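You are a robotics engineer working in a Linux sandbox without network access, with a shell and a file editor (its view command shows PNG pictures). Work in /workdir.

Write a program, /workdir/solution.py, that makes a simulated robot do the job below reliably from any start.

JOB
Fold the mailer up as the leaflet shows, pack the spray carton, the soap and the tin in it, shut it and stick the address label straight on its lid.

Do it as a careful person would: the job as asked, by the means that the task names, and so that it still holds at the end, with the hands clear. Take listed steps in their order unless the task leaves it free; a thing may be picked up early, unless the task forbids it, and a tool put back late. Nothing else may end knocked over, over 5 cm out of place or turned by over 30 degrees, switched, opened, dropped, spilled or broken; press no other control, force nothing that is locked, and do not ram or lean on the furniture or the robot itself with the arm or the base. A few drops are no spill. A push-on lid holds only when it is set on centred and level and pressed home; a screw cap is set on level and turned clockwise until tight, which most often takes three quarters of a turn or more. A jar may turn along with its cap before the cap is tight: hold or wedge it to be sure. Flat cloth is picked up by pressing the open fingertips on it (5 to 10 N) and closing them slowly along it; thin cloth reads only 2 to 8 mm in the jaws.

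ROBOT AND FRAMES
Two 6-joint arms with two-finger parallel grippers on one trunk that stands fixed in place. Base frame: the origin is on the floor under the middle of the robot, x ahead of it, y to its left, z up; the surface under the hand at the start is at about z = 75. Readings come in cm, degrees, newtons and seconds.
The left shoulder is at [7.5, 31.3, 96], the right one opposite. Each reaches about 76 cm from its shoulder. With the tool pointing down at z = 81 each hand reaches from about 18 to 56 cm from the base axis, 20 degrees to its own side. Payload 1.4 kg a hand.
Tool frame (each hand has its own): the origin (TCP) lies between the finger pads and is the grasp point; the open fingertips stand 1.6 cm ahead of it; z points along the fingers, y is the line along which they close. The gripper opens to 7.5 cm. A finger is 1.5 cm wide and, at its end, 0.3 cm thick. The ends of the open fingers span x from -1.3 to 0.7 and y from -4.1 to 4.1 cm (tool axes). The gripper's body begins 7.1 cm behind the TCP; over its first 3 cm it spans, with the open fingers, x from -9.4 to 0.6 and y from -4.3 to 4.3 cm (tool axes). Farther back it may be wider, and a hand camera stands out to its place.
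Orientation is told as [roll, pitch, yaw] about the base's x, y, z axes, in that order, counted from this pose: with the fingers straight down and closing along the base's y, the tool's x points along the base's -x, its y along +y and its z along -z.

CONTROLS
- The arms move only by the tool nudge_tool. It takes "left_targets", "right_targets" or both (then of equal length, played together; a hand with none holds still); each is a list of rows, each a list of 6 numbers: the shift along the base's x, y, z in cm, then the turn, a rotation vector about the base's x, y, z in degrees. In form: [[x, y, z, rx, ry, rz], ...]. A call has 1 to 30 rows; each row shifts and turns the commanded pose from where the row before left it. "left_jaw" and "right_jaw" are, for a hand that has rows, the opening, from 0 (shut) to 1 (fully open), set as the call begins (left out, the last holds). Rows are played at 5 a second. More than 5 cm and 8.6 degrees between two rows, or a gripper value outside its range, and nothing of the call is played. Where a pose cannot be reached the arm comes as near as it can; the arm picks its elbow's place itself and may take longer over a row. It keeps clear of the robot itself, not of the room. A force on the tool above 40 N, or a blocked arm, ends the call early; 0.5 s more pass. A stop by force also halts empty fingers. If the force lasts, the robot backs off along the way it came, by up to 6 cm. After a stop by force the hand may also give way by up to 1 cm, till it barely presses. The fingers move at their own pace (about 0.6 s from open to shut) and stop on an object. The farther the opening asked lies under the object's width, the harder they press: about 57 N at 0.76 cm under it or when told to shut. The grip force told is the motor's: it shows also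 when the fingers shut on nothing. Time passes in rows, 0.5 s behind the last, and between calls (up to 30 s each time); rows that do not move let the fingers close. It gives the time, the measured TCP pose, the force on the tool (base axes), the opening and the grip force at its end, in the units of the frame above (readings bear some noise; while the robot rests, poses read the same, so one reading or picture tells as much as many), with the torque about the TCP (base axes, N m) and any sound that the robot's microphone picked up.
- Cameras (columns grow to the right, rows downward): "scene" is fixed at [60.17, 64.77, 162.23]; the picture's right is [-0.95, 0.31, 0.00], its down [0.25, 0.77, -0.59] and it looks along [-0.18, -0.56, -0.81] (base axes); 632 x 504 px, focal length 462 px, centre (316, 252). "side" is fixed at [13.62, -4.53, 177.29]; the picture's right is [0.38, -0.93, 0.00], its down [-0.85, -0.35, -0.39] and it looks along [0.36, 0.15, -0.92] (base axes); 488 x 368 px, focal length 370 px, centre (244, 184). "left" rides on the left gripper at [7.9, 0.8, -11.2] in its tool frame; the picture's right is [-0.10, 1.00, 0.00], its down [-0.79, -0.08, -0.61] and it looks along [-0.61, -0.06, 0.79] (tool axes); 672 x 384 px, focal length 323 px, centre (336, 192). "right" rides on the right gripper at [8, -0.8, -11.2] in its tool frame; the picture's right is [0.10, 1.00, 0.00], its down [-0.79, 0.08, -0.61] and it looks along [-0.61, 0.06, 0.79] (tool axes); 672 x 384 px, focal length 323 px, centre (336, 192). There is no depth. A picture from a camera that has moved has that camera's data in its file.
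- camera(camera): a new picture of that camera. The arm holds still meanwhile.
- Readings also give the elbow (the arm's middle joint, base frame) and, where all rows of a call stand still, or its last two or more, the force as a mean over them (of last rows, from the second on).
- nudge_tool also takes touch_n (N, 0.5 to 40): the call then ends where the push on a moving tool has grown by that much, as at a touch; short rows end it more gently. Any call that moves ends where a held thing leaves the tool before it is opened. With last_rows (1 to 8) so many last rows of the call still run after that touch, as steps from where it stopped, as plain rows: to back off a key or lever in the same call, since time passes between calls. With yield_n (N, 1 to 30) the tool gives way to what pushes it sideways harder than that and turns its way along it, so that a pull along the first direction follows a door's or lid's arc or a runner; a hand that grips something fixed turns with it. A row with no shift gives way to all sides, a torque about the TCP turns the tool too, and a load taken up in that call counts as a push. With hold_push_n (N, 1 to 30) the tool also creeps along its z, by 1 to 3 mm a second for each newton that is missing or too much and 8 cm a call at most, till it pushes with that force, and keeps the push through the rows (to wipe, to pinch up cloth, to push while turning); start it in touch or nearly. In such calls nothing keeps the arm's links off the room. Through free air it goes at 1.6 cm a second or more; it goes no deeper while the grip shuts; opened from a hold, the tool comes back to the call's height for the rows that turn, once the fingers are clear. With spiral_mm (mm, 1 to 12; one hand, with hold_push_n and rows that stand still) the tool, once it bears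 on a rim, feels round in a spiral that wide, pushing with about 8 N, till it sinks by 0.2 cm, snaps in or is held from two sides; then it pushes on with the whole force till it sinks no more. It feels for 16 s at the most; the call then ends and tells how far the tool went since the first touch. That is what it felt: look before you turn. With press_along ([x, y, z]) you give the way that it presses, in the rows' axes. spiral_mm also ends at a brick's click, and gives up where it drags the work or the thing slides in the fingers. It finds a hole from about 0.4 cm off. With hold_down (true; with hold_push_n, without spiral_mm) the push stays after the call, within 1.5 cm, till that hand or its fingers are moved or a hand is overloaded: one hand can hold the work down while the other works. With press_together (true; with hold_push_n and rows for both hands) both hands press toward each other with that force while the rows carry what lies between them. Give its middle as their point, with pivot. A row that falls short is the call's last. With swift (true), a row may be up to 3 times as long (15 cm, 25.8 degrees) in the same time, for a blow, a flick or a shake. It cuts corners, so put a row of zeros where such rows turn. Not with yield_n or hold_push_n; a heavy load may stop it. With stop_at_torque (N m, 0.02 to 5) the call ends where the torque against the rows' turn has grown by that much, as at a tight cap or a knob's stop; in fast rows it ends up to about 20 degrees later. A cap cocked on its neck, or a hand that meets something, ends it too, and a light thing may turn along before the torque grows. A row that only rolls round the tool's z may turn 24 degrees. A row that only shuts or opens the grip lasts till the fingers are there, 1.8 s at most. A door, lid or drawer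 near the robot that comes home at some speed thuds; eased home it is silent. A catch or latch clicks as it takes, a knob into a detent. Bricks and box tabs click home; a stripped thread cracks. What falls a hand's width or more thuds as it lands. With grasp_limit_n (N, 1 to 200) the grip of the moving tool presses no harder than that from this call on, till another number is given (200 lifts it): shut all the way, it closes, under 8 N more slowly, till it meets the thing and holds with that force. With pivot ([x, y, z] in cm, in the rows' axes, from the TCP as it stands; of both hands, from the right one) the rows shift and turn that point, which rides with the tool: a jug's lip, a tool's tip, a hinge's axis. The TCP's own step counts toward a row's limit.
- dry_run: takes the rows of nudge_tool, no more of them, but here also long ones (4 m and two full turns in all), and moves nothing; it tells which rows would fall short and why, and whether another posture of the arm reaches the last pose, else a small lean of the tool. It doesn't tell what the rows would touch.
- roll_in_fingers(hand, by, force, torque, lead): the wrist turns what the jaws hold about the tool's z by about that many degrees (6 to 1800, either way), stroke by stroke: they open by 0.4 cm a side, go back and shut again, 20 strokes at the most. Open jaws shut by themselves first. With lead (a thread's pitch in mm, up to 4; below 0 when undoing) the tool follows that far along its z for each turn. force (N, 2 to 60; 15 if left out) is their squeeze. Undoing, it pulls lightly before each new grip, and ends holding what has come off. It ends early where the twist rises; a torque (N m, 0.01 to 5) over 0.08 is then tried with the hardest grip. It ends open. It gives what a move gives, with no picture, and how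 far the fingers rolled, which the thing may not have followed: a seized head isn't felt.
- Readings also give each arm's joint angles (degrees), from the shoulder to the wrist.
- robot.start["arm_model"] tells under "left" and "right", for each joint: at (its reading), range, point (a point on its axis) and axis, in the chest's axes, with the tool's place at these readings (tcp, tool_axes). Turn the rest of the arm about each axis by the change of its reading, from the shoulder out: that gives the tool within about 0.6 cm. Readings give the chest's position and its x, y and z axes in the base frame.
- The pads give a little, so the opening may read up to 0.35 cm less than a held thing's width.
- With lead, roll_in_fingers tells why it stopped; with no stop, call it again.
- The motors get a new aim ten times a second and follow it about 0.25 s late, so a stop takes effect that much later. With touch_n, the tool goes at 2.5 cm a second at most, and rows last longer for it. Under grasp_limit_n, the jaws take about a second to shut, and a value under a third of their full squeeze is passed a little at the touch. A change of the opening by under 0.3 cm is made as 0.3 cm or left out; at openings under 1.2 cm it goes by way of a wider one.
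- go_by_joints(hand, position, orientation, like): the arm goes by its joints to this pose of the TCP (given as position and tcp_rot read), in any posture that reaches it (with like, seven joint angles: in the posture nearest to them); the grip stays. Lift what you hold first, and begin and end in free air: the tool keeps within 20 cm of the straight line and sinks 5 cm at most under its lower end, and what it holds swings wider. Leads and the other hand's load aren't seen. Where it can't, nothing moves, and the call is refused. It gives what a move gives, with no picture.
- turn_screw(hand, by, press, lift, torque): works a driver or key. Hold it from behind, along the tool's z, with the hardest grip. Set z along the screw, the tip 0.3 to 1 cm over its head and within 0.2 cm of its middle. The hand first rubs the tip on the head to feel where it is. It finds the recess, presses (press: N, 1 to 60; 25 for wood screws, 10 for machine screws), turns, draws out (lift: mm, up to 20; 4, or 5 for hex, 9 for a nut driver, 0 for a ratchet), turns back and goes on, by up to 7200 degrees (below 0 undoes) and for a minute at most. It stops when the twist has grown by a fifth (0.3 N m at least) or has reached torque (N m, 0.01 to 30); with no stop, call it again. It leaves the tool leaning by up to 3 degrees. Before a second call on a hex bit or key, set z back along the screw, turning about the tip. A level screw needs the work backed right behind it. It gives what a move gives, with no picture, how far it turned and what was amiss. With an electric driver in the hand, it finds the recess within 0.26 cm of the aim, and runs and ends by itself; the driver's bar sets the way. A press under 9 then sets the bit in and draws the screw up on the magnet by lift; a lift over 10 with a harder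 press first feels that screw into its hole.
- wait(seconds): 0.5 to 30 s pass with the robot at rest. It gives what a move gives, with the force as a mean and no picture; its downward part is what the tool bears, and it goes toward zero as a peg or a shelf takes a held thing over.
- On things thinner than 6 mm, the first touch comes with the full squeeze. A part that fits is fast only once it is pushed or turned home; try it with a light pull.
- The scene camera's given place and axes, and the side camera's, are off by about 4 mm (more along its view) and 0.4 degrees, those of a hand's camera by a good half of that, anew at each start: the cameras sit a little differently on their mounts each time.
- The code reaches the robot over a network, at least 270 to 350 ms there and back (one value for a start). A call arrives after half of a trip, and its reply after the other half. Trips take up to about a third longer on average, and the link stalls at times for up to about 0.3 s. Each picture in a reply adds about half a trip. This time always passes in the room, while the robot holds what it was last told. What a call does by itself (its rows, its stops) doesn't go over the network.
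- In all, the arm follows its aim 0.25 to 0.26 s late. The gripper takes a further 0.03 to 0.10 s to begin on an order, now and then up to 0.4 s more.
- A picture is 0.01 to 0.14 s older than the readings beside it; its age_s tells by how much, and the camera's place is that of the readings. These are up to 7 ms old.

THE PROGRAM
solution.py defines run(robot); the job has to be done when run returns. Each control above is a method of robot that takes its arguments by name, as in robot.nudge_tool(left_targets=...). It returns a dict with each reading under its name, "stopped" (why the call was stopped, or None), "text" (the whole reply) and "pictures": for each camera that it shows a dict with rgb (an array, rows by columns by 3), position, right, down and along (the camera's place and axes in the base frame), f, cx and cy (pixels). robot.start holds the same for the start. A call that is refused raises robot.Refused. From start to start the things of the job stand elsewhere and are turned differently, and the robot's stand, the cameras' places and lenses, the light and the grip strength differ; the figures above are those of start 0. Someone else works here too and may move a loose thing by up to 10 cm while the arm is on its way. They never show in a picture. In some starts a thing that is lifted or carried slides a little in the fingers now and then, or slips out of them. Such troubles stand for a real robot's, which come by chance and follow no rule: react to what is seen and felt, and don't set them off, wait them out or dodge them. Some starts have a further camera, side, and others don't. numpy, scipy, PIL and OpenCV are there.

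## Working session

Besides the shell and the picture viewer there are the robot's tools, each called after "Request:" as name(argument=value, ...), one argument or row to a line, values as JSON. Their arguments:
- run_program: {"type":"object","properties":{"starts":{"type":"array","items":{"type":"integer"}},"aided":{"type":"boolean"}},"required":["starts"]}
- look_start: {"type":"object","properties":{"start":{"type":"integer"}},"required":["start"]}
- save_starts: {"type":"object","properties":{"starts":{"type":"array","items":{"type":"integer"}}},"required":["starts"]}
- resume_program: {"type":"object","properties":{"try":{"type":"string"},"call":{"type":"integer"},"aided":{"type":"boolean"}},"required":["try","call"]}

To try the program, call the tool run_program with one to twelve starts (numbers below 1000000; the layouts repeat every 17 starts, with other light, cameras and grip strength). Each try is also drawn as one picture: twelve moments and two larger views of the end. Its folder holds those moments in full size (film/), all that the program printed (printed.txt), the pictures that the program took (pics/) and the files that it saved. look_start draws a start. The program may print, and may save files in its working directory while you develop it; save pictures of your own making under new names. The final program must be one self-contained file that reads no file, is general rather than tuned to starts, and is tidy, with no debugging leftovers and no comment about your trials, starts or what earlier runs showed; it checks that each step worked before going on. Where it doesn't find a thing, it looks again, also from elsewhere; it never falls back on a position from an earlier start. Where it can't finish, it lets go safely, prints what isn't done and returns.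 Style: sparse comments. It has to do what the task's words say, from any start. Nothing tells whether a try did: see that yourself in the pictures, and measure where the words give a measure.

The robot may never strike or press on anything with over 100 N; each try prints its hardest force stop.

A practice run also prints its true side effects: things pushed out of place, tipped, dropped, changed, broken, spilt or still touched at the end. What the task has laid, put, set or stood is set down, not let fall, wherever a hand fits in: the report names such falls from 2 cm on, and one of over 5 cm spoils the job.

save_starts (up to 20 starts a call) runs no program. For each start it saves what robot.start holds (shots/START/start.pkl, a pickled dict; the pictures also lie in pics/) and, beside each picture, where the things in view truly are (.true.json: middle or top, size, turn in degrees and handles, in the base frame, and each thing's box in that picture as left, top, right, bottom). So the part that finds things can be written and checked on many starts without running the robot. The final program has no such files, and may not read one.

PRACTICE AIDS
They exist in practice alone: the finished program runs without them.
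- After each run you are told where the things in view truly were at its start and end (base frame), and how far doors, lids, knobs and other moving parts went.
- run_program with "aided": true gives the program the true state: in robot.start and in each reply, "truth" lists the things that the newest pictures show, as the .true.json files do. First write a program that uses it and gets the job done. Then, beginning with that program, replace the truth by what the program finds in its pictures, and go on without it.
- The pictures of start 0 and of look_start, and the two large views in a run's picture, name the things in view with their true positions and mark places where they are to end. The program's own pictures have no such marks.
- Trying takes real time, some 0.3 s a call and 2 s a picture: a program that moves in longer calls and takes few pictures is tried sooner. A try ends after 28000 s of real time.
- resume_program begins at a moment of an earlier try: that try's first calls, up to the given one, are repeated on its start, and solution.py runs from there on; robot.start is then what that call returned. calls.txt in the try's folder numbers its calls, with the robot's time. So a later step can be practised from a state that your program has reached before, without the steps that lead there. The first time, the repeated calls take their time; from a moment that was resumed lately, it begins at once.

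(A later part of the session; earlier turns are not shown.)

```bash
cd /workdir; cat dev/src/e_fold.py; cat dev/src/h_job.py; cat dev/h.py; cat solution.py
```

```text
def torque(angle,length):
    """What it takes to bend a fresh crease, in N cm."""
    return .03*length*min(angle,13+.43*(angle-13))

class Flap:
    """Poses for raising a flat panel with the outer finger, which pushes on its cut edge and then on its underside."""
    GAP=5
    def __init__(s,u,v,depth): s.side,s.hinge,s.depth=int(np.sign(v)),vec(u,v,.15),depth
    def at(s,angle,radius,tilt=8,along=0,across=0,lift=0,down=0):
        out=s.side*Y; Q,T=spin(s.side*X,angle),spin(s.side*X,-tilt)
        return s.hinge+Q@(out*radius+(lift-.15)*Z)-T@out*s.GAP/2,T@tool(0,6),Q@(across*Z-along*out)-down*Z

def on_front(side,inward,v,radius=4.3,push=(0,0),out=30):
    """A pose with the jaws across the front wall while that leans out a little."""
    return vec(-5.64,side*v,.15)+spin(Y,-11)@vec(inward,0,radius),tool(-90*side,11,-out*side),vec(push[0],push[1]*side,0)
def on_back_ear(side,wall,du,down=0,back=0):
    R=tool(0,du)
    return vec(5.64,9.4*side,.15)+spin(Y,-wall)@vec(4.4,0,3.2)-R[:,2]*back,R,-down*Z
def on_back_ears(*way): return {h:[on_back_ear(side,*point) for point in way] for side,h in HAND.items()}
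def on_inner_wall(outer,top,inner,along):
    """The v and z of a point on the outer face of the inner side wall."""
    def way(angle): return vec(cosd(angle),sind(angle))
    return vec(9.83,.15)+6.9*way(outer)+.68*way(outer+top)+along*way(outer+top+inner)+.2*way(outer+top+inner-90)
def astride(side,z,down=0,out=0): return vec(3,9.5*side,z),tool(0,45),vec(0,out*side,-down)

class Folder(Arranger):
    """Makes the open box out of the flat mailer."""
    def pick_edge(s,flap):
        """Catch a flat panel's cut edge on a fingertip, by friction."""
        h,r=HAND[flap.side],flap.depth
        for _ in range(4):
            s.hover(h,flap.at(0,r+1.1,lift=8),jaw=flap.GAP); s.locate(hands=[h])
            s.hover(h,flap.at(0,r+1.1,lift=3),flap.at(0,r+1.1,lift=1.2))
            s.go(h,flap.at(0,r+1.1,down=4),flap.at(0,r-.2,along=3.5,down=4),flap.at(0,r,along=8.5,down=4),step=.5,still=1)
            s.go(h,flap.at(0,r,along=8.5,down=2),flap.at(0,r,along=8.5),flap.at(8,r,along=8.5,across=1),step=.2)
            if (s.tip(h)-s.aim(h)[0])[1]*flap.side>-2.2: return
            s.go(h,flap.at(0,r,lift=2.5))
    def raise_flaps(s,side):
        """Bend up the end of a side panel, so that a finger fits under it later, and fold the back ear."""
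        h,other=HAND[side],HAND[-side]; inner,top,ear=('inner',side),('top',side),('back ear',side)
        def raised(): return s.mailer[inner]+s.mailer[top]>12
        for _ in range(4):
            if raised() and s.mailer[ear]>72: return
            s.press(other,vec(7,-3.5*side,.3),tool(0,20,30*side),20)
            if not raised():
                flap=Flap(1,17.1*side,6.9); r=flap.depth; s.pick_edge(flap)
                s.go(h,*[flap.at(a,r,along=9,across=1.5) for a in (20,30,40,50,60)],step=.8)
                s.go(h,flap.at(45,r,along=2),flap.at(30,r+1),flap.at(35,r+3),step=1.5)
                s.mailer.pose.update({inner:20,top:5})
            if s.mailer[ear]<=72:
                flap=Flap(8.5,9.48*side,5.12); r=flap.depth
                if s.mailer[ear]<9:
                    s.pick_edge(flap); s.go(h,*[flap.at(a,r,along=9,across=1.5) for a in (18,28,38)],step=.6)
                    s.go(h,flap.at(25,r,along=3),flap.at(15,r+1),step=1)
                else: s.hover(h,flap.at(0,r+1.5,15,lift=9),flap.at(15,r+1),jaw=flap.GAP)
                s.go(h,flap.at(3,r+1.3,28),flap.at(0,r+.8,30,down=1),step=1)
                s.go(h,flap.at(0,r-.6,30,2,down=1),flap.at(15,r-1,30,2,1),*[flap.at(a,3.8,30,1,torque(a,6.3)/3.8) for a in (30,45,65)],step=.7)
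                over=[flap.at(a,3.8,np.interp(a,[90,150],[28,18]),0,torque(a,6.3)/3.8,-.15) for a in np.linspace(80,172,8)]
                s.go(h,*over,flap.at(176,3.8,18,0,12,-.15),step=1.2,still=3)
                s.go(h,*[flap.at(a,r,20) for a,r in ((172,3.8),(150,3.8),(120,4),(90,4.5),(80,8))],step=1.5)
            s.withdraw(other); s.park(); s.locate({inner:(0,20,36),ear:(0,90,102)})
        raise Failed('the flaps did not stay up')
    def raise_front(s):
        """Tip the mailer by a back ear, take the front wall from below, stand it up and crease it."""
        h,other,v='right','left',-5.5
        def finger(p,du,out,gap,force=ZERO):
            R=tool(90,du,out); return vec(*p)-R[:,1]*gap/2,R,force
        def wall(angle,radius,out,du,share,along=0):
            Q=spin(Y,angle); return finger(vec(-5.64,v,.15)+Q@vec(-radius,0,-.2),du,out,5,Q@vec(along*share,0,share*torque(angle,19)/radius))
        def tipped(angle): return on_back_ear(1,back-angle,26-angle)
        back=s.take_back_ears(26,1); s.go(other,*[tipped(a) for a in (7,14,21)],step=1,turn=3,still=1)
        s.hover(h,finger((-12.9,v,13),5,15,7.5),finger((-12.9,v,8),15,15,7.5),jaw=7.5)
        s.go(h,finger((-12.8,v,4.7),20,15,7.5),finger((-10.9,v,3.8),20,15,7.5),step=1)
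        s.play({h:[s.aim(h)],other:[tipped(21),tipped(11)]},jaw={h:0},step=.5,turn=2,grasp_limit_n=30)
        s.grip(h,0,30); s.grip(other,3); s.withdraw(other,6)
        s.go(h,finger((-5.64,v,5.6),0,25,0),step=1,turn=4); s.go(h,finger((-5.64,v,3.2),0,25,0),step=1)
        s.locate({'front':88}); s.press(other,vec(1.5,5,.3),tool(-90,0,-30),18); s.locate()
        s.go(h,wall(85,3.6,28,3,.3),wall(80,5.9,30,12,.6,-3),jaw=5,brace=other,step=1)
        s.go(h,*[wall(a,5.7,30,10,1.1) for a in (90,105,118,127)],brace=other,step=1); s.wait(20)
        s.go(h,*[wall(a,5.7,30,10,share) for a,share in ((115,.7),(100,.3),(80,0))],on_front(-1,0,4.5),brace=other,step=1.5)
        s.grip(h,0,40); s.withdraw(other,10); s.go(h,s.aim(h),(*s.aim(h),-10*Z))
    def fold_front_ear(s,side):
        """Sweep a front ear round and pinch it flat on the wall, which the other hand holds."""
        h,other=HAND[side],HAND[-side]
        def finger(inward,v,gap=5.4,radius=4.3,push=(0,0)): return on_front(side,inward-gap/2,v,radius,push,34)
        s.hover(h,finger(-2.2,16,radius=11),jaw=5.4); s.locate({'front':79}); s.hover(h,finger(-2.2,13.5))
        s.go(h,*[finger(n,v,push=F) for n,v,F in ((0,13.5,(.5,0)),(2,13.1,(1.5,-.5)),(3.3,11.9,(1.5,-1)),(3.4,10.2,(.5,-2)))],step=1,brace=other)
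        s.go(h,finger(3.3,9.8,4.2,push=(0,-2)),finger(3.3,7.8,4.2,push=(0,-3)),jaw=4.2,step=.7,brace=other,grasp_limit_n=200)
        s.go(h,finger(.1,7,0),jaw=0,step=.3,brace=other,grasp_limit_n=30); s.grip(h,0,30); s.bear_down(h,10)
        s.mailer.pose['front ear',side]=168
    def leave_front(s,side):
        h=HAND[side]; v=abs(s.aim(h)[0][1])
        s.go(h,on_front(side,0,v),on_front(side,1,v),jaw=4.2,step=.4,grasp_limit_n=200)
        s.go(h,on_front(side,1,v+1,8.5),on_front(side,1,v+3,12))
    def fold_front(s):
        s.raise_front(); s.fold_front_ear(1); s.leave_front(-1); s.fold_front_ear(-1); s.leave_front(1)
        s.locate({('front ear',1):103}); s.press('left',vec(1,5,.3),tool(-90,0,-30),18); s.leave_front(-1); s.withdraw('left',10); s.park()
        s.locate({'front':(30,68,90),**{('front ear',side):(0,103,115) for side in SIDES}})
    def take_back_ears(s,du,*sides):
        """Pinch back ears, and tell the angle of the back wall."""
        def above(wall,du,back): return {HAND[side]:[on_back_ear(side,wall,du,0,back)] for side in sides}
        s.play(above(s.mailer['back'],du+10,8),jaw=4,step=3.5,turn=8,free=True); wall=s.locate(hands=[HAND[side] for side in sides])['back']
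        s.play(above(wall,du+2,3),free=True); s.play(above(wall,du,0),step=1.5,free=True)
        for side in sides: s.grip(HAND[side],0)
        return wall
    def leave_back_ear(s,side):
        h=HAND[side]; s.go(h,s.aim(h),step=.7); s.grip(h,3.5); p,R=s.aim(h)
        s.go(h,p+vec(-2,0,5),(p+vec(-2,7*side,9),tool(0,20,-20*side)))
    def raise_back(s,goal):
        """Turn the back wall up by both its ears, stroke by stroke, and slide the mailer to a place meanwhile."""
        def stroke(last):
            s.play(on_back_ears(*[(a,du+a-wall,max(a-68,0)*.33) for a in np.linspace(wall,last,6)]),turn=5,still=1)
            return last,du+last-wall
        du=max(17,s.mailer['back']-38); wall=s.take_back_ears(du,*SIDES)
        while wall<58:
            wall=stroke(min(wall+39,62))[0]; du=max(17,wall-38)
            for side,h in HAND.items():
                s.grip(h,2); s.go(h,on_back_ear(side,wall,du),turn=8,still=1); s.grip(h,0)
        wall,du=stroke(max(wall,72)); s.carry(goal,*SIDES); stroke(96)
        s.mailer.pose.update(back=91,lid=0)
    def crease_back(s):
        s.raise_back((WORK_X,s.creasing[1])); s.wait(12)
        s.play(on_back_ears((85,47,4),(70,32,1),(58,22)),turn=5)
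        s.play(on_back_ears((58,22)),jaw=3.5,still=2); s.play(on_back_ears((58,26,0,7))); s.park(); s.locate({'back':(0,52,90)})
    def bar_walls(s):
        """Hold front and back wall upright between the left hand's open fingers, which rest on the ears."""
        h,other='left','right'; R=tool(90,0,-45)
        def at(u,z,force=ZERO): return vec(u,4,z-.45),R,force
        s.raise_back(s.rolling); s.bear_down(other,14); s.leave_back_ear(1)
        s.go(h,(vec(-7,15,15),tool(0,20,-30)),jaw=5,step=3,turn=8); a=s.locate({'back':92})['front']
        u,z=-2.9+2.6*sind(a)-6.56*cosd(a),.15+6.56*sind(a)+2.6*cosd(a)
        s.hover(h,(vec(-5,10,14),tool(70,10,-35)),at(u,11),at(u,z+1.2))
        s.go(h,at(u,z+.1),at(u,z,vec(1,0,-4)),at(u+.8,z-.1,vec(2,0,-6)),at(-.4,6.7,-10*Z),at(-.4,6.7,-18*Z),step=.4,still=1)
        s.leave_back_ear(-1); s.locate({'front':88,'back':88})
    def unbar(s):
        p=s.aim('left')[0]
        s.go('left',p,p+vec(-.3,0,1.5),p+vec(-4,0,4),(vec(-6,10,14),tool(70,10,-35)),(vec(-7,15,15),tool(0,20,-30)),step=3,turn=8)
        s.locate(); s.go('right',astride(-1,s.tip('right')[2],2)); s.carry(s.packing,-1); s.bear_down('right',8); s.locate()
    def roll_wall(s,side):
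        """Lift a side panel, roll it over the ears and pinch it down till its tabs click into the base."""
        h=HAND[side]
        def finger(at,out,gap=0,push=(0,0),u=-.5,du=25):
            R=tool(0,du,-out*side); return vec(u,at[0]*side,at[1])+R[:,1]*side*gap/2,R,vec(0,push[0]*side,push[1])
        def under(angles,out): return finger(on_inner_wall(*angles,6.6)+vec(.6,0)-2*vec(sind(out-14),cosd(out-14)),out)
        s.hover(h,finger((26,9),30),finger((26,1.2),38),jaw=0)
        s.go(h,finger((23.2,.7),38),under((13,6,22),38),under((30,12,26),32),finger(on_inner_wall(45,16,30,4.7),25),finger(on_inner_wall(60,25,32,4.7),20),step=1.2)
        s.go(h,finger(on_inner_wall(68,14,52,4.9),20,7.5),jaw=7.5,step=.6,grasp_limit_n=200)
        s.go(h,finger((6,9.6),17,7.5,(-1,-1)),finger((4.7,7.6),15,7.5,(0,-2)),step=1)
        s.go(h,finger((4.9,5.6),8,5.8,(0,-2)),jaw=5.8,step=.5); s.go(h,finger((5.6,4.4),3,4.6,(0,-2)),jaw=4.6,step=.5)
        s.go(h,finger((6.3,3.6),0,3.8,(0,-1),3,45),jaw=3.8,step=.8,turn=5)
        s.go(h,astride(side,3.2),jaw=0,step=.3,grasp_limit_n=7,still=3); s.grip(h,0,7)
    def seat_wall(s,side):
        """With the palm on the wall's top, work the jaws till the tabs are heard to go home."""
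        h=HAND[side]; arm=s.arms[h]; arm.contact=vec(.5,0,-8.7); s.heard=''
        s.go(h,astride(side,1.8,3),step=.5,still=1); z=s.tip(h)[2]
        s.go(h,astride(side,z,10),still=1)
        for force,jaw in ((15,0),(22,0),(30,0),(30,1.3),(30,0),(30,1.3),(30,0)):
            s.go(h,(*s.aim(h),arm.force),jaw=jaw,grasp_limit_n=3,still=10,hold_push_n=force,press_along=[0,0,-1]); s.robot.say(s.last['text'][:0],s.last[h+'_grip_force'])
            s.grip(h,jaw,3); s.robot.say(s.last[h+'_wrist_force'],s.tip(h))
            if 'click' in s.heard: break
        if 'click' not in s.heard: raise Failed('the tabs did not click home')
        creases={(name,side):90 for name in ('outer','top','inner','front ear','back ear')}
        s.mailer.pose.update(creases,front=90,back=90); s.firm|={*creases,'front','back'}
    def carry(s,goal,*sides):
        """Slide the mailer to a place with the hands that hold it."""
        shift,turn=s.local(vec(*goal,TABLE)),-s.mailer['yaw']; ways={}
        for h in map(HAND.get,sides):
            (p,R),force=s.aim(h),s.axes.T@s.arms[h].force; push=-.5*force[2]*unit(rz(turn)@p+shift-p)
            ways[h]=[(rz(turn*t)@p+shift*t,rz(turn*t)@R,force+push) for t in np.linspace(0,1,5)]
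            ways[h]+=[ways[h][-1]]*2+[(*ways[h][-1][:2],force)]
        s.play(ways,step=.8,turn=3,still=1); s.adopt(s.mailer.posed(dict(x=goal[0],y=goal[1],yaw=0)))
    def leave_walls(s,goal=None):
        s.play({h:[(s.tip(h),tool(0,45),-2*Z)] for h in s.arms}); s.carry(goal or s.packing,*SIDES); s.play({h:[s.aim(h)] for h in s.arms},jaw=2.6,still=2,grasp_limit_n=200)
        s.play({h:[s.aim(h)[0]+vec(-2,0,3),(s.aim(h)[0]+vec(-4,0,8),tool(0,35)),(vec(-5,14*side,13),tool(0,20))] for side,h in HAND.items()})
        s.park(); s.locate()
    def place_box(s,goal):
        """Take the open box by its side walls and slide it to a place, unless it stands there."""
        for _ in range(3):
            if norm(s.origin[:2]-goal)<1.5 and abs(s.mailer['yaw'])<4: return
            s.play({h:[(vec(-4,12*side,12),tool(0,30))] for side,h in HAND.items()},jaw=4.5,step=3.5,turn=8,free=True); s.locate()
            s.play({h:[(vec(-1.5,9.5*side,9),tool(0,45)),vec(1,9.5*side,4.5)] for side,h in HAND.items()},step=1.5,free=True)
            for h in s.arms: s.grip(h,0,25)
            s.leave_walls(goal)
        raise Failed('the box would not slide')
class Job(Labeller):
    def steps(s):
        return [('survey',),('clear_table',),('drag',),('raise_flaps',1),('raise_flaps',-1),('crease_back',),('fold_front',),('bar_walls',),
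                ('roll_wall',-1),('seat_wall',-1),('unbar',),('roll_wall',1),('seat_wall',1),('leave_walls',),('pack',Carton),('pack',Tin),('pack',Soap),('place_box',SHUTTING),
                ('fold_wings',),('crease_tuck',),('shut',),('take_label',),('stick_label',)]
"""Dev harness: builds /tmp/main.py from dev/src, logs, checkpoints, resumes."""
import sys,os,glob,pickle,copy,re,types,json,time,traceback,numpy as np
np.set_printoptions(precision=2,suppress=True,linewidth=170)
def source(): return '\n'.join(open(f).read() for f in sorted(glob.glob('/workdir/dev/src/*.py')))
M=types.ModuleType('main'); sys.modules['main']=M
for f in sorted(glob.glob('/workdir/dev/src/*.py')): exec(compile(open(f).read(),f,'exec'),M.__dict__)
NAMES={'front wall':'front','back wall':'back','lid':'lid','tuck flap':'tuck'}
for w,sg in(('left',1),('right',-1)):
    for a,b in(('front ear','front ear'),('back ear','back ear'),('lid wing','wing'),('outer wall','outer'),('wall top','top'),('inner wall','inner')): NAMES[f'{w} {a}']=(b,sg)
def short(k): return k if isinstance(k,str) else 'lr'[k[1]<0]+''.join(w[0] for w in k[0].split()[:-1])+k[0].split()[-1][:3]
def true_pose(T):
    if 'mailer' not in T: return {}
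    m=T['mailer']; p=dict(x=m['centre'][0],y=m['centre'][1],yaw=M.wrap(m['yaw']+90))
    for n,t in T.items():
        if 'now' in t and n[7:] in NAMES: p[NAMES[n[7:]]]=t['now']
    return p
class Spy:
    def __init__(s,robot,n=0):
        s.robot=robot; s.n=n; s.T={}; s.age={}; s.shown={}; s.f=open('o.txt','w'); s.log=[]; s.start=robot.start; s.Refused=robot.Refused; s.take(robot.start,True); s.t0=time.time(); s.tp=0
    def say(s,*a): print(*a,file=s.f); s.f.flush()
    def take(s,r,first=False):
        extra=[l[:170] for l in r['text'].split('\n') if not re.match(r't:|taken|left_|right_|chest|truth|stops so far|.*joints allow',l)]
        if extra and not first: s.say('   !!',s.n,extra)
        for t in r.get('truth') or []: s.T[t['name']]=t; s.age[t['name']]=s.n
        s.t=r.get('t',getattr(s,'t',0)); return r
    def __getattr__(s,name):
        def call(**k):
            t=time.time(); r=getattr(s.robot,name)(**k); s.n+=1; s.tp+=(time.time()-t)*(name=='camera'); return s.take(r)
        return call
    def state(s):
        p=true_pose(s.T); new={short(k):round(v) for k,v in p.items() if k not in('x','y','yaw')}; old=s.__dict__.get('stated',{}); s.stated=new
        return ' '.join(f'{k}={v}' for k,v in sorted(new.items()) if abs(v-old.get(k,0))>1)+(f" @{p['x']},{p['y']},{round(p['yaw'])}" if p else '')
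    def changes(s):
        p=true_pose(s.T); new={short(k):round(v) for k,v in p.items() if k not in('x','y','yaw')}
        if p: new['@']=(p['x'],p['y'],round(p['yaw']),s.T['mailer']['tilt'])
        out=' '.join(f'{k}={v}' for k,v in sorted(new.items()) if v!=s.shown.get(k,0)); s.shown=new
        return out
def line():
    return [f.lineno for f in traceback.extract_stack() if '/src/' in f.filename and 'c_rig' not in f.filename][-1:]
def light(g): return types.SimpleNamespace(arms=copy.deepcopy(g.arms),bias=copy.deepcopy(g.bias),last={k:v for k,v in g.last.items() if k not in('pictures','text','truth')})
_play,_grip,_View=M.Rig.play,M.Rig.grip,M.View.__init__
def play(g,ways,*a,**k):
    ok=_play(g,ways,*a,**k); spy=g.robot
    if isinstance(spy,Spy):
        c=spy.changes()
        for h in ways:
            spy.say(f'#{spy.n} L{line()[0] if line() else 0}',h[0],np.round(g.aim(h)[0],1),'e',np.round(g.tip(h)-g.aim(h)[0],1),'F',np.round(g.axes.T@g.last[h+'_wrist_force']).astype(int),'g',g.gap(h),'|',c); c=''
    return ok
def grip(g,h,*a,**k):
    r=_grip(g,h,*a,**k)
    if isinstance(g.robot,Spy): g.robot.say(f'#{g.robot.n} grip',h[0],r,g.last[h+'_grip_force'],g.robot.changes())
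    return r
def view(v,name,picture,g):
    _View(v,name,picture,g); spy=getattr(g,'robot',None)
    if isinstance(spy,Spy): v.n=spy.n; spy.log.append(dict(n=spy.n,name=name,pic={k:x for k,x in picture.items() if k!='rgb'},rig=light(g),T=dict(spy.T),age=dict(spy.age),mailer=copy.deepcopy(getattr(g,'mailer',None))))
M.Rig.play,M.Rig.grip,M.View.__init__=play,grip,view
_locate,_find=M.Watcher.locate,M.Watcher.find
def locate(g,*a,**k):
    m=_locate(g,*a,**k); spy=g.robot
    if isinstance(spy,Spy):
        p=true_pose(spy.T); off=' '.join(f'{short(k)}:{m[k]:.0f}/{v:.0f}' for k,v in p.items() if k not in('x','y','yaw') and abs(m[k]-v)>5)
        spy.say(f'  @{spy.n} L{line()[0]} at',np.round([m['x'],m['y'],m['yaw']],1),'err',np.round([m[k]-p.get(k,m[k]) for k in('x','y','yaw')],1),m.support[0],round(m.support[1],2),off)
    return m
def find(g,kind,*a,**k):
    m=_find(g,kind,*a,**k); spy=g.robot
    if isinstance(spy,Spy):
        t=spy.T.get(kind.name); spy.say(f'  @{spy.n} {kind.name[:5]}',np.round([m['x'],m['y'],m['yaw']],1),'err',t and np.round([m['x']-t['centre'][0],m['y']-t['centre'][1],M.wrap(m['yaw']-t['yaw']-90*(kind is M.Label),180)*(kind is not M.Tin)],1),m.support[0],round(m.support[1],2))
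    return m
M.Watcher.locate,M.Watcher.find=locate,find
def folder(run,start=''): return glob.glob(f'/workdir/runs/{int(run):03d}_start{start}'+'*'*(start==''))[0]
def load_log(d):
    L=pickle.load(open(d+'/log.pkl','rb')); fs=sorted((f for f in glob.glob(d+'/pics/*.png')),key=lambda f:int(os.path.basename(f).split('_')[0]))
    for e,f in zip(L,fs[len(fs)-len(L):]): e['file']=f; assert e['name'] in f
    return L
def load_view(dirname,e,bias=None):
    import cv2
    rig=e['rig']; rig.gap=lambda h:rig.last[h+'_finger_gap']
    if bias is not None: rig.bias=bias
    for h,a in rig.arms.items(): a.bias=rig.bias[h]; sg=1 if h=='left' else -1; a.lean,a.middle=M.vec(.2*sg,-.9,0),M.vec(38,15*sg,85)
    v=M.View(e['name'],dict(e['pic'],rgb=cv2.imread(e['file'])[...,::-1]),rig); v.n=e['n']
    return v
def lookup(start):
    for f in sorted(glob.glob('/workdir/runs/*/hist.pkl'),reverse=True):
        if int(f.split('/')[-2][:3])<84: break
        try: H=pickle.load(open(f,'rb'))
        except Exception: continue
        for call,(i,g,T) in H.items():
            if abs(g.last['t']-start['t'])<8 and all(np.abs(np.subtract(g.last[k],start[k])).max()<.06 for k in('left_position','right_position')): return call,i,g,T
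    raise SystemExit('no mark')
def drive(robot,stop=None,steps=None):
    spy=Spy(robot); marks={}; first=0
    if robot.start['t']>1:
        spy.n,first,g,spy.T=lookup(robot.start); g.robot=spy
    else: g=M.Job(spy)
    def mark(i):
        c=copy.copy(g); c.robot=None; c.views=None; c.last={k:v for k,v in g.last.items() if k!='pictures'}; marks[spy.n]=copy.deepcopy((i,c,spy.T))
    try:
        L=steps or g.steps()[first:]
        for i,(name,*args) in enumerate(L):
            if name==stop: break
            mark(first+i); spy.say('==',getattr(name,'__name__',name),*[getattr(a,'name',a) for a in args],'call',spy.n,'t',round(spy.t),'|',spy.state())
            (getattr(g,name) if isinstance(name,str) else lambda *a:name(g,*a))(*args)
        else: i+=1
        mark(first+i); spy.say('== end call',spy.n,'t',round(spy.t),'real',round(time.time()-spy.t0),'|',spy.state())
    except Exception as e: spy.say('== EXC call',spy.n,repr(e),[f'{f.name}:{f.lineno}' for f in traceback.extract_tb(e.__traceback__)[1:] if f.name not in('play','go','hover','perform','row','solve')],'|',spy.state())
    finally: pickle.dump(spy.log,open('log.pkl','wb')); pickle.dump(marks,open('hist.pkl','wb'))
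class Fake:
    class Refused(Exception): pass
    def __init__(s,n):
        s.start=pickle.load(open(f'/workdir/shots/{n}/start.pkl','rb')); s.n=n
        s.T={t['name']:t for f in glob.glob(f'/workdir/shots/{n}/pics/*.true.json') for t in json.load(open(f))['things']}
        s.r=dict(s.start,text='t:',stopped=None); s.arm={h:M.Arm(s.start,h) for h in('left','right')}
    def nudge_tool(s,**k):
        r=s.r=dict(s.r)
        for h,a in s.arm.items():
            p,R=a.read(r); p=p-R@M.TIP; q=np.array(r[h+'_joint angles'])[M.JOINTS]
            for d in k.get(h+'_targets',[]): p=p+d[:3]; R=M.rotmat(d[3:])@R; q=a.ik(p+R@M.TIP,R,q,0,False)[0]
            r[h+'_position']=p; r[h+'_tcp_rot']=M.Rotation.from_matrix(R@M.DOWN).as_euler('xyz',degrees=True); r[h+'_joint angles']=np.insert(q,2,0)
            if h+'_jaw' in k: r[h+'_finger_gap']=7.5*k[h+'_jaw']
        return r
    def camera(s,camera): return dict(s.r,pictures=s.start['pictures'])
    def wait(s,seconds): return s.r
import sys; sys.path.insert(0,'/workdir/dev'); import h
from main import *
def show(g,side=-1):
    hd=HAND[side]; p=h.true_pose(g.robot.T); a=[p[k,side] for k in('outer','top','inner')]
    d=lambda t:vec(cosd(t),sind(t)); tab=vec(9.83,.15)+6.9*d(a[0])+.68*d(a[0]+a[1])+7*d(sum(a))
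    arm=g.arms[hd]; R=g.axes.T@arm.fk(arm.joints(g.last))[1]
    g.robot.say('     ',a,'tab',tab,'tip',g.tip(hd),'rot',np.round(rotvec(R@g.aim(hd)[1].T)),'M',g.axes.T@g.last[hd+'_moment'],g.last[hd+'_grip_force'])
def test(g,side=-1):
    hd=HAND[side]; arm=g.arms[hd]; arm.contact=vec(.5,0,-8.7); g.heard=''
    v=abs(g.tip(hd)[1])
    def at(z,down=0,out=0,du=45): return vec(3,v*side,z),tool(0,du),vec(0,out*side,-down)
    g.go(hd,at(3.2)); show(g); g.grip(hd,1.3); show(g)
    for z in(2.6,2,1.6,1.2): g.go(hd,at(z),still=1); show(g)
    z=g.tip(hd)[2]
    for F in(10,20): g.go(hd,at(z,F),still=1); show(g)
    g.grip(hd,0,3); show(g)
    g.go(hd,at(z,20,4),still=1); show(g)
    g.go(hd,at(z,20,4),still=10,hold_push_n=30,press_along=[0,0,-1]); show(g)
    for i in range(2):
        g.grip(hd,1.25,3); show(g); g.grip(hd,0,3); show(g)
def run(robot): h.drive(robot,steps=[(test,)])
```

```bash
cd /workdir; cat dev/src/b_see.py
```

```text
WOOD,TEAL=(165,138,105),(50,110,115)
def mirrored(half): return half+[(u,-v) for u,v in half[::-1]]
def cut_pattern():
    """Each panel of the flat mailer: its parent, a point and the axis of its crease, its outline."""
    cut={'base':(None,(0,0),Z,mirrored([(-5.64,9.83),(5.64,9.83)])),
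         'front':('base',(-5.64,0),Y,mirrored([(-11.45,0.01),(-11.7,.7),(-12.5,1.1),(-12.5,9.48),(-5.64,9.48)])),
         'back':('base',(5.64,0),-Y,mirrored([(5.64,9.48),(12.53,9.48)])),
         'lid':('back',(12.53,0),-Y,mirrored([(12.53,8.7),(23.5,8.7)])),
         'tuck':('lid',(23.5,0),-Y,mirrored([(23.5,8.3),(28,8.2),(29.2,7.6),(29.65,6.4)]))}
    ear=[(5.9,9.48),(5.9,14.3),(6.3,14.6),(10.8,14.6),(12.15,12.1),(12.3,9.48)]
    wing=[(12.8,8.7),(13.05,10.2),(14.05,11.85),(15.55,13.35),(17.3,14.6),(20.6,14.6),(22.7,8.7)]
    for side in SIDES:
        for name,parent,outline in (('front ear','front',[(-u,v) for u,v in ear]),('back ear','back',ear),('wing','lid',wing),
                ('outer','base',[(-5.78,9.83),(-5.78,16.73),(5.78,16.73),(5.78,9.83)]),
                ('top',('outer',side),[(-5.4,16.73),(-5.4,17.41),(5.4,17.41),(5.4,16.73)]),
                ('inner',('top',side),[(-5.4,17.41),(-5.1,24),(5.1,24),(5.4,17.41)])):
            cut[name,side]=(parent,(0,side*outline[0][1]),side*X,[(u,side*v) for u,v in outline])
    return cut
CUT=cut_pattern()

def flat(outline): return np.c_[np.array(outline,float),np.zeros(len(outline))]
def rectangle(length,width): return flat(mirrored([(-length/2,width/2),(length/2,width/2)]))
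def circle(radius): return flat([(radius*cosd(a),radius*sind(a)) for a in range(0,360,20)])
def rim_points(corners,spacing):
    """Points along a polygon's sides, and the sides' directions."""
    points,tangents=[],[]
    for a,b in zip(corners,np.roll(corners,-1,0)):
        n=int(norm(b-a)/spacing+.5)
        points+=[a+(b-a)*(k+.5)/n for k in range(n)]; tangents+=[unit(b-a)]*n
    return np.array(points),np.array(tangents)
def twist(axis,point): return np.radians(np.r_[axis,np.cross(point,axis)])
def slide(axis): return np.r_[ZERO,axis]

class Body:
    """A thing made of flat faces, with the figures (place, turn, crease angles) that pose it."""
    skin=0
    def __init__(s,**pose): s.pose=dict(dict(x=0.,y=0.,z=0.,yaw=0.,pitch=0.,roll=0.),**pose)
    def __getitem__(s,key): return s.pose.get(key,0.)
    def posed(s,changes):
        other=copy.copy(s); other.pose={**s.pose,**changes}
        return other
    def origin(s): return vec(s['x'],s['y'],TABLE+s['z'])
    def axes(s): return rz(s['yaw'])@spin(Y,s['pitch'])@spin(X,s['roll'])
    def freedoms(s):
        c,R=s.origin(),s.axes()
        return dict(x=slide(X),y=slide(Y),z=slide(Z),yaw=twist(Z,c),pitch=twist(rz(s['yaw'])@Y,c),roll=twist(R@X,c))
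    def faces(s):
        c,R,freedoms=s.origin(),s.axes(),s.freedoms()
        return [(corners,R,c,freedoms) for corners in s.shape]

class Mailer(Body):
    skin=.15
    def panels(s):
        placed={}
        for name,(parent,at,axis,outline) in CUT.items():
            if parent is None: R,t,freedoms=s.axes(),s.origin()+.15*Z,s.freedoms()
            else:
                _,R,t,freedoms=placed[parent]; p,Q=vec(*at,0),spin(axis,s[name])
                freedoms={**freedoms,name:twist(R@axis,t+R@p)}; R,t=R@Q,t+R@(p-Q@p)
            placed[name]=(flat(outline),R,t,freedoms)
        return placed
    def faces(s): return list(s.panels().values())
    def surface(s,spacing):
        points=[]
        for corners,R,t,_ in s.faces():
            low,high=corners.min(0),corners.max(0)
            us,vs=[np.linspace(low[i],high[i],2*int((high[i]-low[i])/spacing+1)+1)[1::2] for i in (0,1)]
            points+=[t+R@vec(u,v,0) for u in us for v in vs if cv2.pointPolygonTest(corners[:,:2].astype('f4'),(u,v),False)>0]
        return np.array(points)
    @staticmethod
    def contrast(view): return view.teal
    @staticmethod
    def is_edge(inside,outside): return (tealness(inside)>.24)&(tealness(outside)<.2)

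def prism(outline,height):
    top=outline+height*Z
    return [top]+[np.array([a,b,b-height*Z,a-height*Z]) for a,b in zip(top,np.roll(top,-1,0))]

class Carton(Body):
    name,side,size='spray carton',1,(10.5,3.4,1.8); shape=prism(rectangle(*size[:2]),size[2])
    looks=[(rectangle(10.5,3.4),(205,203,197))]; turns=range(0,180,12)
    @staticmethod
    def contrast(view): return -100*np.abs(warmth(view.rgb))
    @staticmethod
    def is_edge(inside,outside): return (np.abs(warmth(inside))<np.abs(warmth(outside))-.08)&(inside.mean(-1)>50)

class Soap(Body):
    name,side,size='soap',-1,(7,4.6,1.7); shape=prism(rectangle(*size[:2]),size[2])
    looks=[(rectangle(7,4.6),(195,145,165)),(rectangle(4.4,2.6),(200,185,175))]; turns=range(0,180,15)
    @staticmethod
    def contrast(view): return 200*pinkness(view.rgb)
    @staticmethod
    def is_edge(inside,outside): return (pinkness(inside)>.04)&(pinkness(inside)>pinkness(outside)+.04)

class Tin(Body):
    name,side,size='tin',1,(4.6,4.6,1.6); shape=[circle(1.85)+1.6*Z]
    looks=[(circle(2.3),(150,120,55)),(circle(1.85),(65,80,65))]; turns=[0]
    @staticmethod
    def contrast(view): return view.rgb[...,2]-view.rgb[...,0]
    @staticmethod
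    def is_edge(inside,outside): return warmth(outside)>warmth(inside)+.15

class Label(Body):
    """Its x runs from the end that overhangs the feeder to the end that sticks on it."""
    name,side,size='address label',-1,(8,6,7.55); shape=[rectangle(8,6)+7.55*Z]
    looks=[(rectangle(12,11.8)+4.3*X,(65,70,82)),(rectangle(8,6),(205,205,208))]; turns=range(-72,73,9)
    @staticmethod
    def contrast(view): return view.rgb[...,2].copy()
    @staticmethod
    def is_edge(inside,outside): return (inside[...,2]>1.1*outside[...,2])&(np.abs(warmth(inside))<.25)
GOODS=(Carton,Tin,Soap)

def pinkness(rgb): return (rgb[...,::2].mean(-1)-rgb[...,1])/(rgb.mean(-1)+10)
def tealness(rgb): return (rgb[...,1:].min(-1)-rgb[...,0])/(rgb[...,1:].max(-1)+10)
def warmth(rgb): return (rgb[...,0]-rgb[...,2])/(rgb.mean(-1)+10)
def sample(image,at):
    return cv2.remap(image,at[...,0].astype('f4'),at[...,1].astype('f4'),cv2.INTER_LINEAR,borderMode=cv2.BORDER_REPLICATE)

class View:
    """A picture and the pose of its camera, corrected by the calibration and by its own small error."""
    def __init__(s,name,picture,rig):
        s.name,s.arm,s.bias=name,rig.arms.get(name),rig.bias[name]
        s.focal,s.centre=picture['f'],vec(picture['cx'],picture['cy'])-.5
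        s.given=vec(*picture['position']),Rotation.from_matrix(np.array([picture[k] for k in ('right','down','along')]).T).as_matrix()
        s.slack=np.repeat([.1,.15],3)*(1+norm(s.arm.force)/10) if s.arm else np.repeat([.05,.03],3)
        s.error=np.zeros(6); s.size=picture['rgb'].shape[:2]
        s.stance={h:(arm,arm.joints(rig.last),rig.gap(h)) for h,arm in rig.arms.items()}
        if s.arm:
            p,R=s.arm.read(rig.last); s.given=R.T@(s.given[0]-p),R.T@s.given[1]
        s.rgb=cv2.GaussianBlur(picture['rgb'].astype('f4'),(0,0),.7)
        s.teal=s.rgb@np.float32([-1,.5,.5]); s.place(); s.mask_robot()
    def place(s):
        mount=s.bias[-6:]+s.error
        if s.arm:
            p,R,points,axes=s.arm.fk(s.stance[s.name][1]); offset,turned=s.given
            s.freedoms=[twist(axis,point) for axis,point in zip(axes,points)]
            s.freedoms+=[slide(X),slide(Y),slide(Z),twist(X,s.arm.middle),twist(Y,s.arm.middle)]
        else:
            (p,R),offset,turned=s.given,ZERO,np.eye(3); s.freedoms=[]
        s.freedoms+=[slide(axis) for axis in R.T]+[twist(axis,p+R@offset) for axis in R.T]
        s.position,s.R=p+R@(offset+mount[:3]),R@rotmat(mount[3:])@turned
    def project(s,points):
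        d=(points-s.position)@s.R
        return s.centre+s.focal*d[...,:2]/np.maximum(d[...,2:],.5),d[...,2]
    def polygon(s,corners,pairs=None):
        """Pixels of a polygon's corners, cut off where it passes behind the camera."""
        depth=s.project(corners)[1]-1.5; kept=[]
        for i,j in pairs or zip(range(len(corners)),np.roll(range(len(corners)),-1)):
            if depth[i]>0: kept.append(corners[i])
            if depth[i]*depth[j]<0: kept.append(corners[i]+(corners[j]-corners[i])*depth[i]/(depth[i]-depth[j]))
        return np.int32(np.round(8*s.project(np.array(kept))[0])) if kept else None
    def mask_robot(s):
        s.robot=np.zeros(s.size,'u1'); cube=np.array([(x,y,z) for x in SIDES for y in SIDES for z in SIDES])
        for h,(arm,q,gap) in s.stance.items():
            p,R,points,_=arm.fk(q)
            parts=[p+part@R.T for part in hand_parts(gap)]
            if h==s.name: parts=parts[:7]
            else: parts+=[np.vstack([points[i]+3.4*cube,points[i+1]+3.4*cube]) for i in range(5)]
            for part in parts:
                n=len(part); outline=s.polygon(part,[(i,j) for i in range(n) for j in range(n)] if s.project(part)[1].min()<1.5 else None)
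                if outline is not None: cv2.fillConvexPoly(s.robot,cv2.convexHull(outline),1,shift=3)
        s.robot=cv2.dilate(s.robot,np.ones((13,13) if s.arm else (7,7),'u1'))
        s.robot[:3]=s.robot[-3:]=s.robot[:,:3]=s.robot[:,-3:]=1
        teal=tealness(s.rgb); plain=(warmth(s.rgb)>.2)|(s.rgb.mean(-1)>120)
        s.evidence=np.float32(teal>.3)-np.float32(plain&(teal<.12)&(s.robot==0))
        s.evidence[:3]=s.evidence[-3:]=s.evidence[:,:3]=s.evidence[:,-3:]=0
    def lookup(s,image,points):
        pixels,depth=s.project(points)
        column,line=[np.clip(np.round(pixels[...,i]),0,s.size[1-i]-1).astype(int)*(depth>1.5) for i in (0,1)]
        return image[line,column]
    def facing(s,body):
        return [(corners,R,t+body.skin*R[:,2]*np.sign((s.position-t)@R[:,2]),freedoms) for corners,R,t,freedoms in body.faces()]
    def silhouette(s,body):
        mask=np.zeros(s.size,'u1')
        for corners,R,t,_ in s.facing(body):
            outline=s.polygon(t+corners@R.T)
            if outline is not None: cv2.fillPoly(mask,[outline],1,shift=3)
        return mask
    def agreement(s,mailer):
        """The area, in square cm, of the mailer's outline that is teal, less the area that plainly is not."""
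        return float(s.evidence[s.silhouette(mailer)>0].sum())*(max(norm(mailer.origin()-s.position),25)/s.focal)**2
    def edges(s,body,reach,keys):
        """How far the body's outline lies from the edges in the picture, and how that changes with each figure."""
        mask=s.silhouette(body); points,tangents,motions=[],[],[]
        for corners,R,t,freedoms in s.facing(body):
            p,d=rim_points(corners,.4); points.append(t+p@R.T); tangents.append(d@R.T)
            motions+=[[freedoms.get(k,np.zeros(6)) for k in keys]]*len(p)
        points,tangents=np.vstack(points),np.vstack(tangents)
        at,depth=s.project(points); along=s.project(points+.05*tangents)[0]-at
        length=np.linalg.norm(along,axis=1)+1e-9; normal=along[:,::-1]*[1,-1]/length[:,None]
        scale=s.focal/np.maximum(depth,1); margin=np.maximum(2.2,.45*scale)[:,None]
        across=sample(mask.astype('f4'),np.stack([at-margin*normal,at+margin*normal],1))@[1,-1]
        keep=(np.abs(across)>.8)&(s.lookup(s.robot,points)==0)&(depth>4)&(length>.015*scale)
        if keep.sum()<4: return None
        at,scale,normal,points=at[keep],scale[keep],normal[keep]*np.sign(across[keep,None]),points[keep]
        steps=np.linspace(-1,1,41); span=np.maximum(reach*scale,2.5); width=np.maximum(span/16,1.2)[:,None]
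        def probe(image,distance): return sample(image,at[:,None]+distance[...,None]*normal[:,None])
        distance=span[:,None]*steps; contrast=body.contrast(s)
        drop=probe(contrast,distance-width)-probe(contrast,distance+width)
        valid=body.is_edge(probe(s.rgb,distance-width-1.5),probe(s.rgb,distance+width+1.5))&(probe(s.robot,distance+width+1.5)==0)
        score=drop*valid*(1-.4*np.abs(steps)); rows=np.arange(len(at)); best=score.argmax(1)
        found=(score[rows,best]>6)&(best>0)&(best<40)
        weight=np.maximum(drop-.7*drop[rows,best,None],0)*(np.abs(distance-distance[rows,best,None])<=2*width)
        miss=(weight*distance).sum(1)/(weight.sum(1)+1e-9)/scale
        gradient=np.c_[normal,-((at-s.centre)*normal).sum(1)/s.focal]@s.R.T
        wrench=np.c_[np.cross(points,gradient),gradient]
        moves=np.einsum('ij,ikj->ik',wrench,np.array(motions).reshape(len(keep),len(keys),6)[keep])
        return found,miss,np.hypot(.15,1.2/scale),moves,-wrench@np.array(s.freedoms).T

def fit(body,views,spread,reaches=(1.5,1,.6,.4,.3),calibrate=False):
    """Match a body's outline to the pictures. spread says how far each free figure may be off.

    Gives the posed body; its doubt holds what is left of each spread, its support the matched points and their share.
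    """
    keys=list(spread); n=len(keys); body=body.posed({}); start=vec(*[body[k] for k in keys])
    blocks=[(v.error,v.slack) for v in views]; shared={}
    if calibrate:
        for v in views:
            if v.name not in shared:
                shared[v.name]=len(blocks); blocks.append((v.bias,[.7,.7,.7,3,2,3]+[1.5,1,.6,.2,.25]+[.2]*3+[.2]*3 if v.arm else [.45]*3+[.35]*3))
    sigma=np.concatenate([list(spread.values())]+[b[1] for b in blocks]); ends=n+np.cumsum([0]+[len(b[0]) for b in blocks])
    for reach in reaches:
        terms=[]; tried=0
        for i,v in enumerate(views):
            seen=v.edges(body,reach,keys)
            if seen is None: continue
            found,miss,noise,moves,camera=seen; J=np.zeros((len(miss),len(sigma))); tried+=len(miss)
            J[:,:n]=moves; J[:,ends[i]:ends[i+1]]=camera[:,-6:]
            if calibrate: J[:,ends[shared[v.name]]:ends[shared[v.name]+1]]=camera
            terms.append(np.c_[miss,noise,J][found])
        terms=np.vstack(terms or [np.zeros((0,2+len(sigma)))]); miss,noise,J=terms[:,0],terms[:,1],terms[:,2:]
        off=np.concatenate([vec(*[body[k] for k in keys])-start]+[b[0] for b in blocks]); change=np.zeros(len(sigma))
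        for tolerance in (1,.5,.3,.2,.2):
            left=miss-J@change; weight=1/(noise**2*(1+(left/np.maximum(tolerance*reach,.5*noise))**2)**2)
            information=J.T@(J*weight[:,None])+np.diag(sigma**-2.)
            change=np.linalg.solve(information,J.T@(weight*miss)-off/sigma**2)
        body.pose.update({k:body[k]+d for k,d in zip(keys,change)})
        for (values,_),first in zip(blocks,ends): values+=change[first:first+len(values)]
        for v in views: v.place()
    body.doubt=dict(zip(keys,np.sqrt(np.diag(np.linalg.inv(information)))))
    matched=int((np.abs(left)<noise).sum()); body.support=matched,matched/max(tried,1)
    return body

def search(mailer,views,radius,turn,step=1.5):
    """The place and turn, near the given ones, at which most of the mailer falls on teal."""
    shifts=np.arange(-radius,radius+.01,step); shifts=np.array([(x,y,0) for x in shifts for y in shifts]); best=(-1e9,)
    points=mailer.surface(2.2)-mailer.origin()
    for angle in np.arange(-turn,turn+.01,3*step):
        cloud=np.float32(mailer.origin()+points@rz(angle).T+shifts[:,None])
        score=sum(v.lookup(v.evidence,cloud).sum(1) for v in views); k=score.argmax()
        best=max(best,(score[k],*shifts[k,:2],angle))
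    return mailer.posed(dict(x=mailer['x']+best[1],y=mailer['y']+best[2],yaw=mailer['yaw']+best[3]))

class Plan:
    """The pictures laid together as seen from straight above, at one height."""
    CORNER,CELL=vec(8,-64),.5
    GRID=CORNER[:,None,None]+CELL*np.mgrid[:160,:264]
    def __init__(s,views,height):
        x,y=s.GRID; points=np.dstack([x,y,0*x+TABLE+height])
        total,weights=np.zeros((*x.shape,3),'f4')+1e-9*np.float32(WOOD),np.zeros(x.shape,'f4')+1e-9
        for v in views:
            pixels,depth=v.project(points); ray=np.linalg.norm(points-v.position,axis=-1)
            weight=(v.lookup(v.robot,points)==0)*((v.position[2]-TABLE-height)/ray)**4/np.maximum(ray,25)**1.5
            total+=weight[...,None]*sample(v.rgb,pixels); weights+=weight
        s.rgb=total/weights[...,None]; s.seen=weights>1e-6
    @classmethod
    def cell(cls,points): return np.int32(np.clip(np.round((points[...,:2]-cls.CORNER)/cls.CELL),0,[159,263]))
    @classmethod
    def raster(cls,blocks,margin=0):
        mask=np.zeros(cls.GRID.shape[1:],'u1')
        for R,c,half in blocks: cv2.fillPoly(mask,[cls.cell(c+rectangle(*2*(half[:2]+margin))@R.T)[:,::-1].copy()],1)
        return mask
    @classmethod
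    def leeway(cls,thing,mask):
        """How far a thing would stay from the marked cells, for each place that it could be slid to."""
        outline=cls.raster(blocks_of(thing.posed(dict(x=18,y=-54))))[:41,:41]
        inside,outside=[cv2.distanceTransform(m,cv2.DIST_L2,5) for m in (mask,1-mask)]
        return cv2.erode(outside-inside,outline)*cls.CELL
    def spot(s,kind,near=None,radius=13,ground=WOOD):
        """The place that looks most like a kind of thing, and how much so."""
        def traits(rgb): return np.float32(np.dstack([np.log(rgb.mean(-1)+15),warmth(rgb),3*pinkness(rgb)]))
        image=traits(s.rgb); best=(-1,0,0,0); n=int((np.abs(kind.looks[0][0]).max()+1.5)/s.CELL)
        x,y=s.GRID
        allowed=s.seen&(np.hypot(x-near[0],y-near[1])<radius if near is not None else (x>15)&(x<74))
        for yaw in kind.turns:
            model=np.zeros((8*n+4,8*n+4,3),'f4')+np.float32(ground); window=np.zeros(model.shape[:2],'u1')
            for outline,colour in kind.looks:
                corners=np.int32(8*(4*(outline@rz(yaw).T)[:,1::-1]/s.CELL+4*n+1.5))
                cv2.fillPoly(model,[corners],colour,shift=3); cv2.fillPoly(window,[corners],1,shift=3)
            model=traits(cv2.GaussianBlur(cv2.resize(model,(2*n+1,2*n+1),interpolation=cv2.INTER_AREA),(0,0),.6))
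            window=cv2.dilate(window[2::4,2::4],np.ones((7,7),'u1')).astype('f4'); window/=window.sum()
            model-=(model*window[...,None]).sum((0,1))
            shared=sum(cv2.filter2D(image[...,c],-1,model[...,c]*window) for c in range(3))
            spread=cv2.filter2D((image**2).sum(-1),-1,window)-(cv2.filter2D(image,-1,window)**2).sum(-1)
            score=allowed*2*shared/(spread+((model**2).sum(-1)*window).sum()); k=np.unravel_index(score.argmax(),score.shape)
            best=max(best,(score[k],x[k],y[k],yaw))
        return kind(x=best[1],y=best[2],yaw=best[3]),best[0]
```

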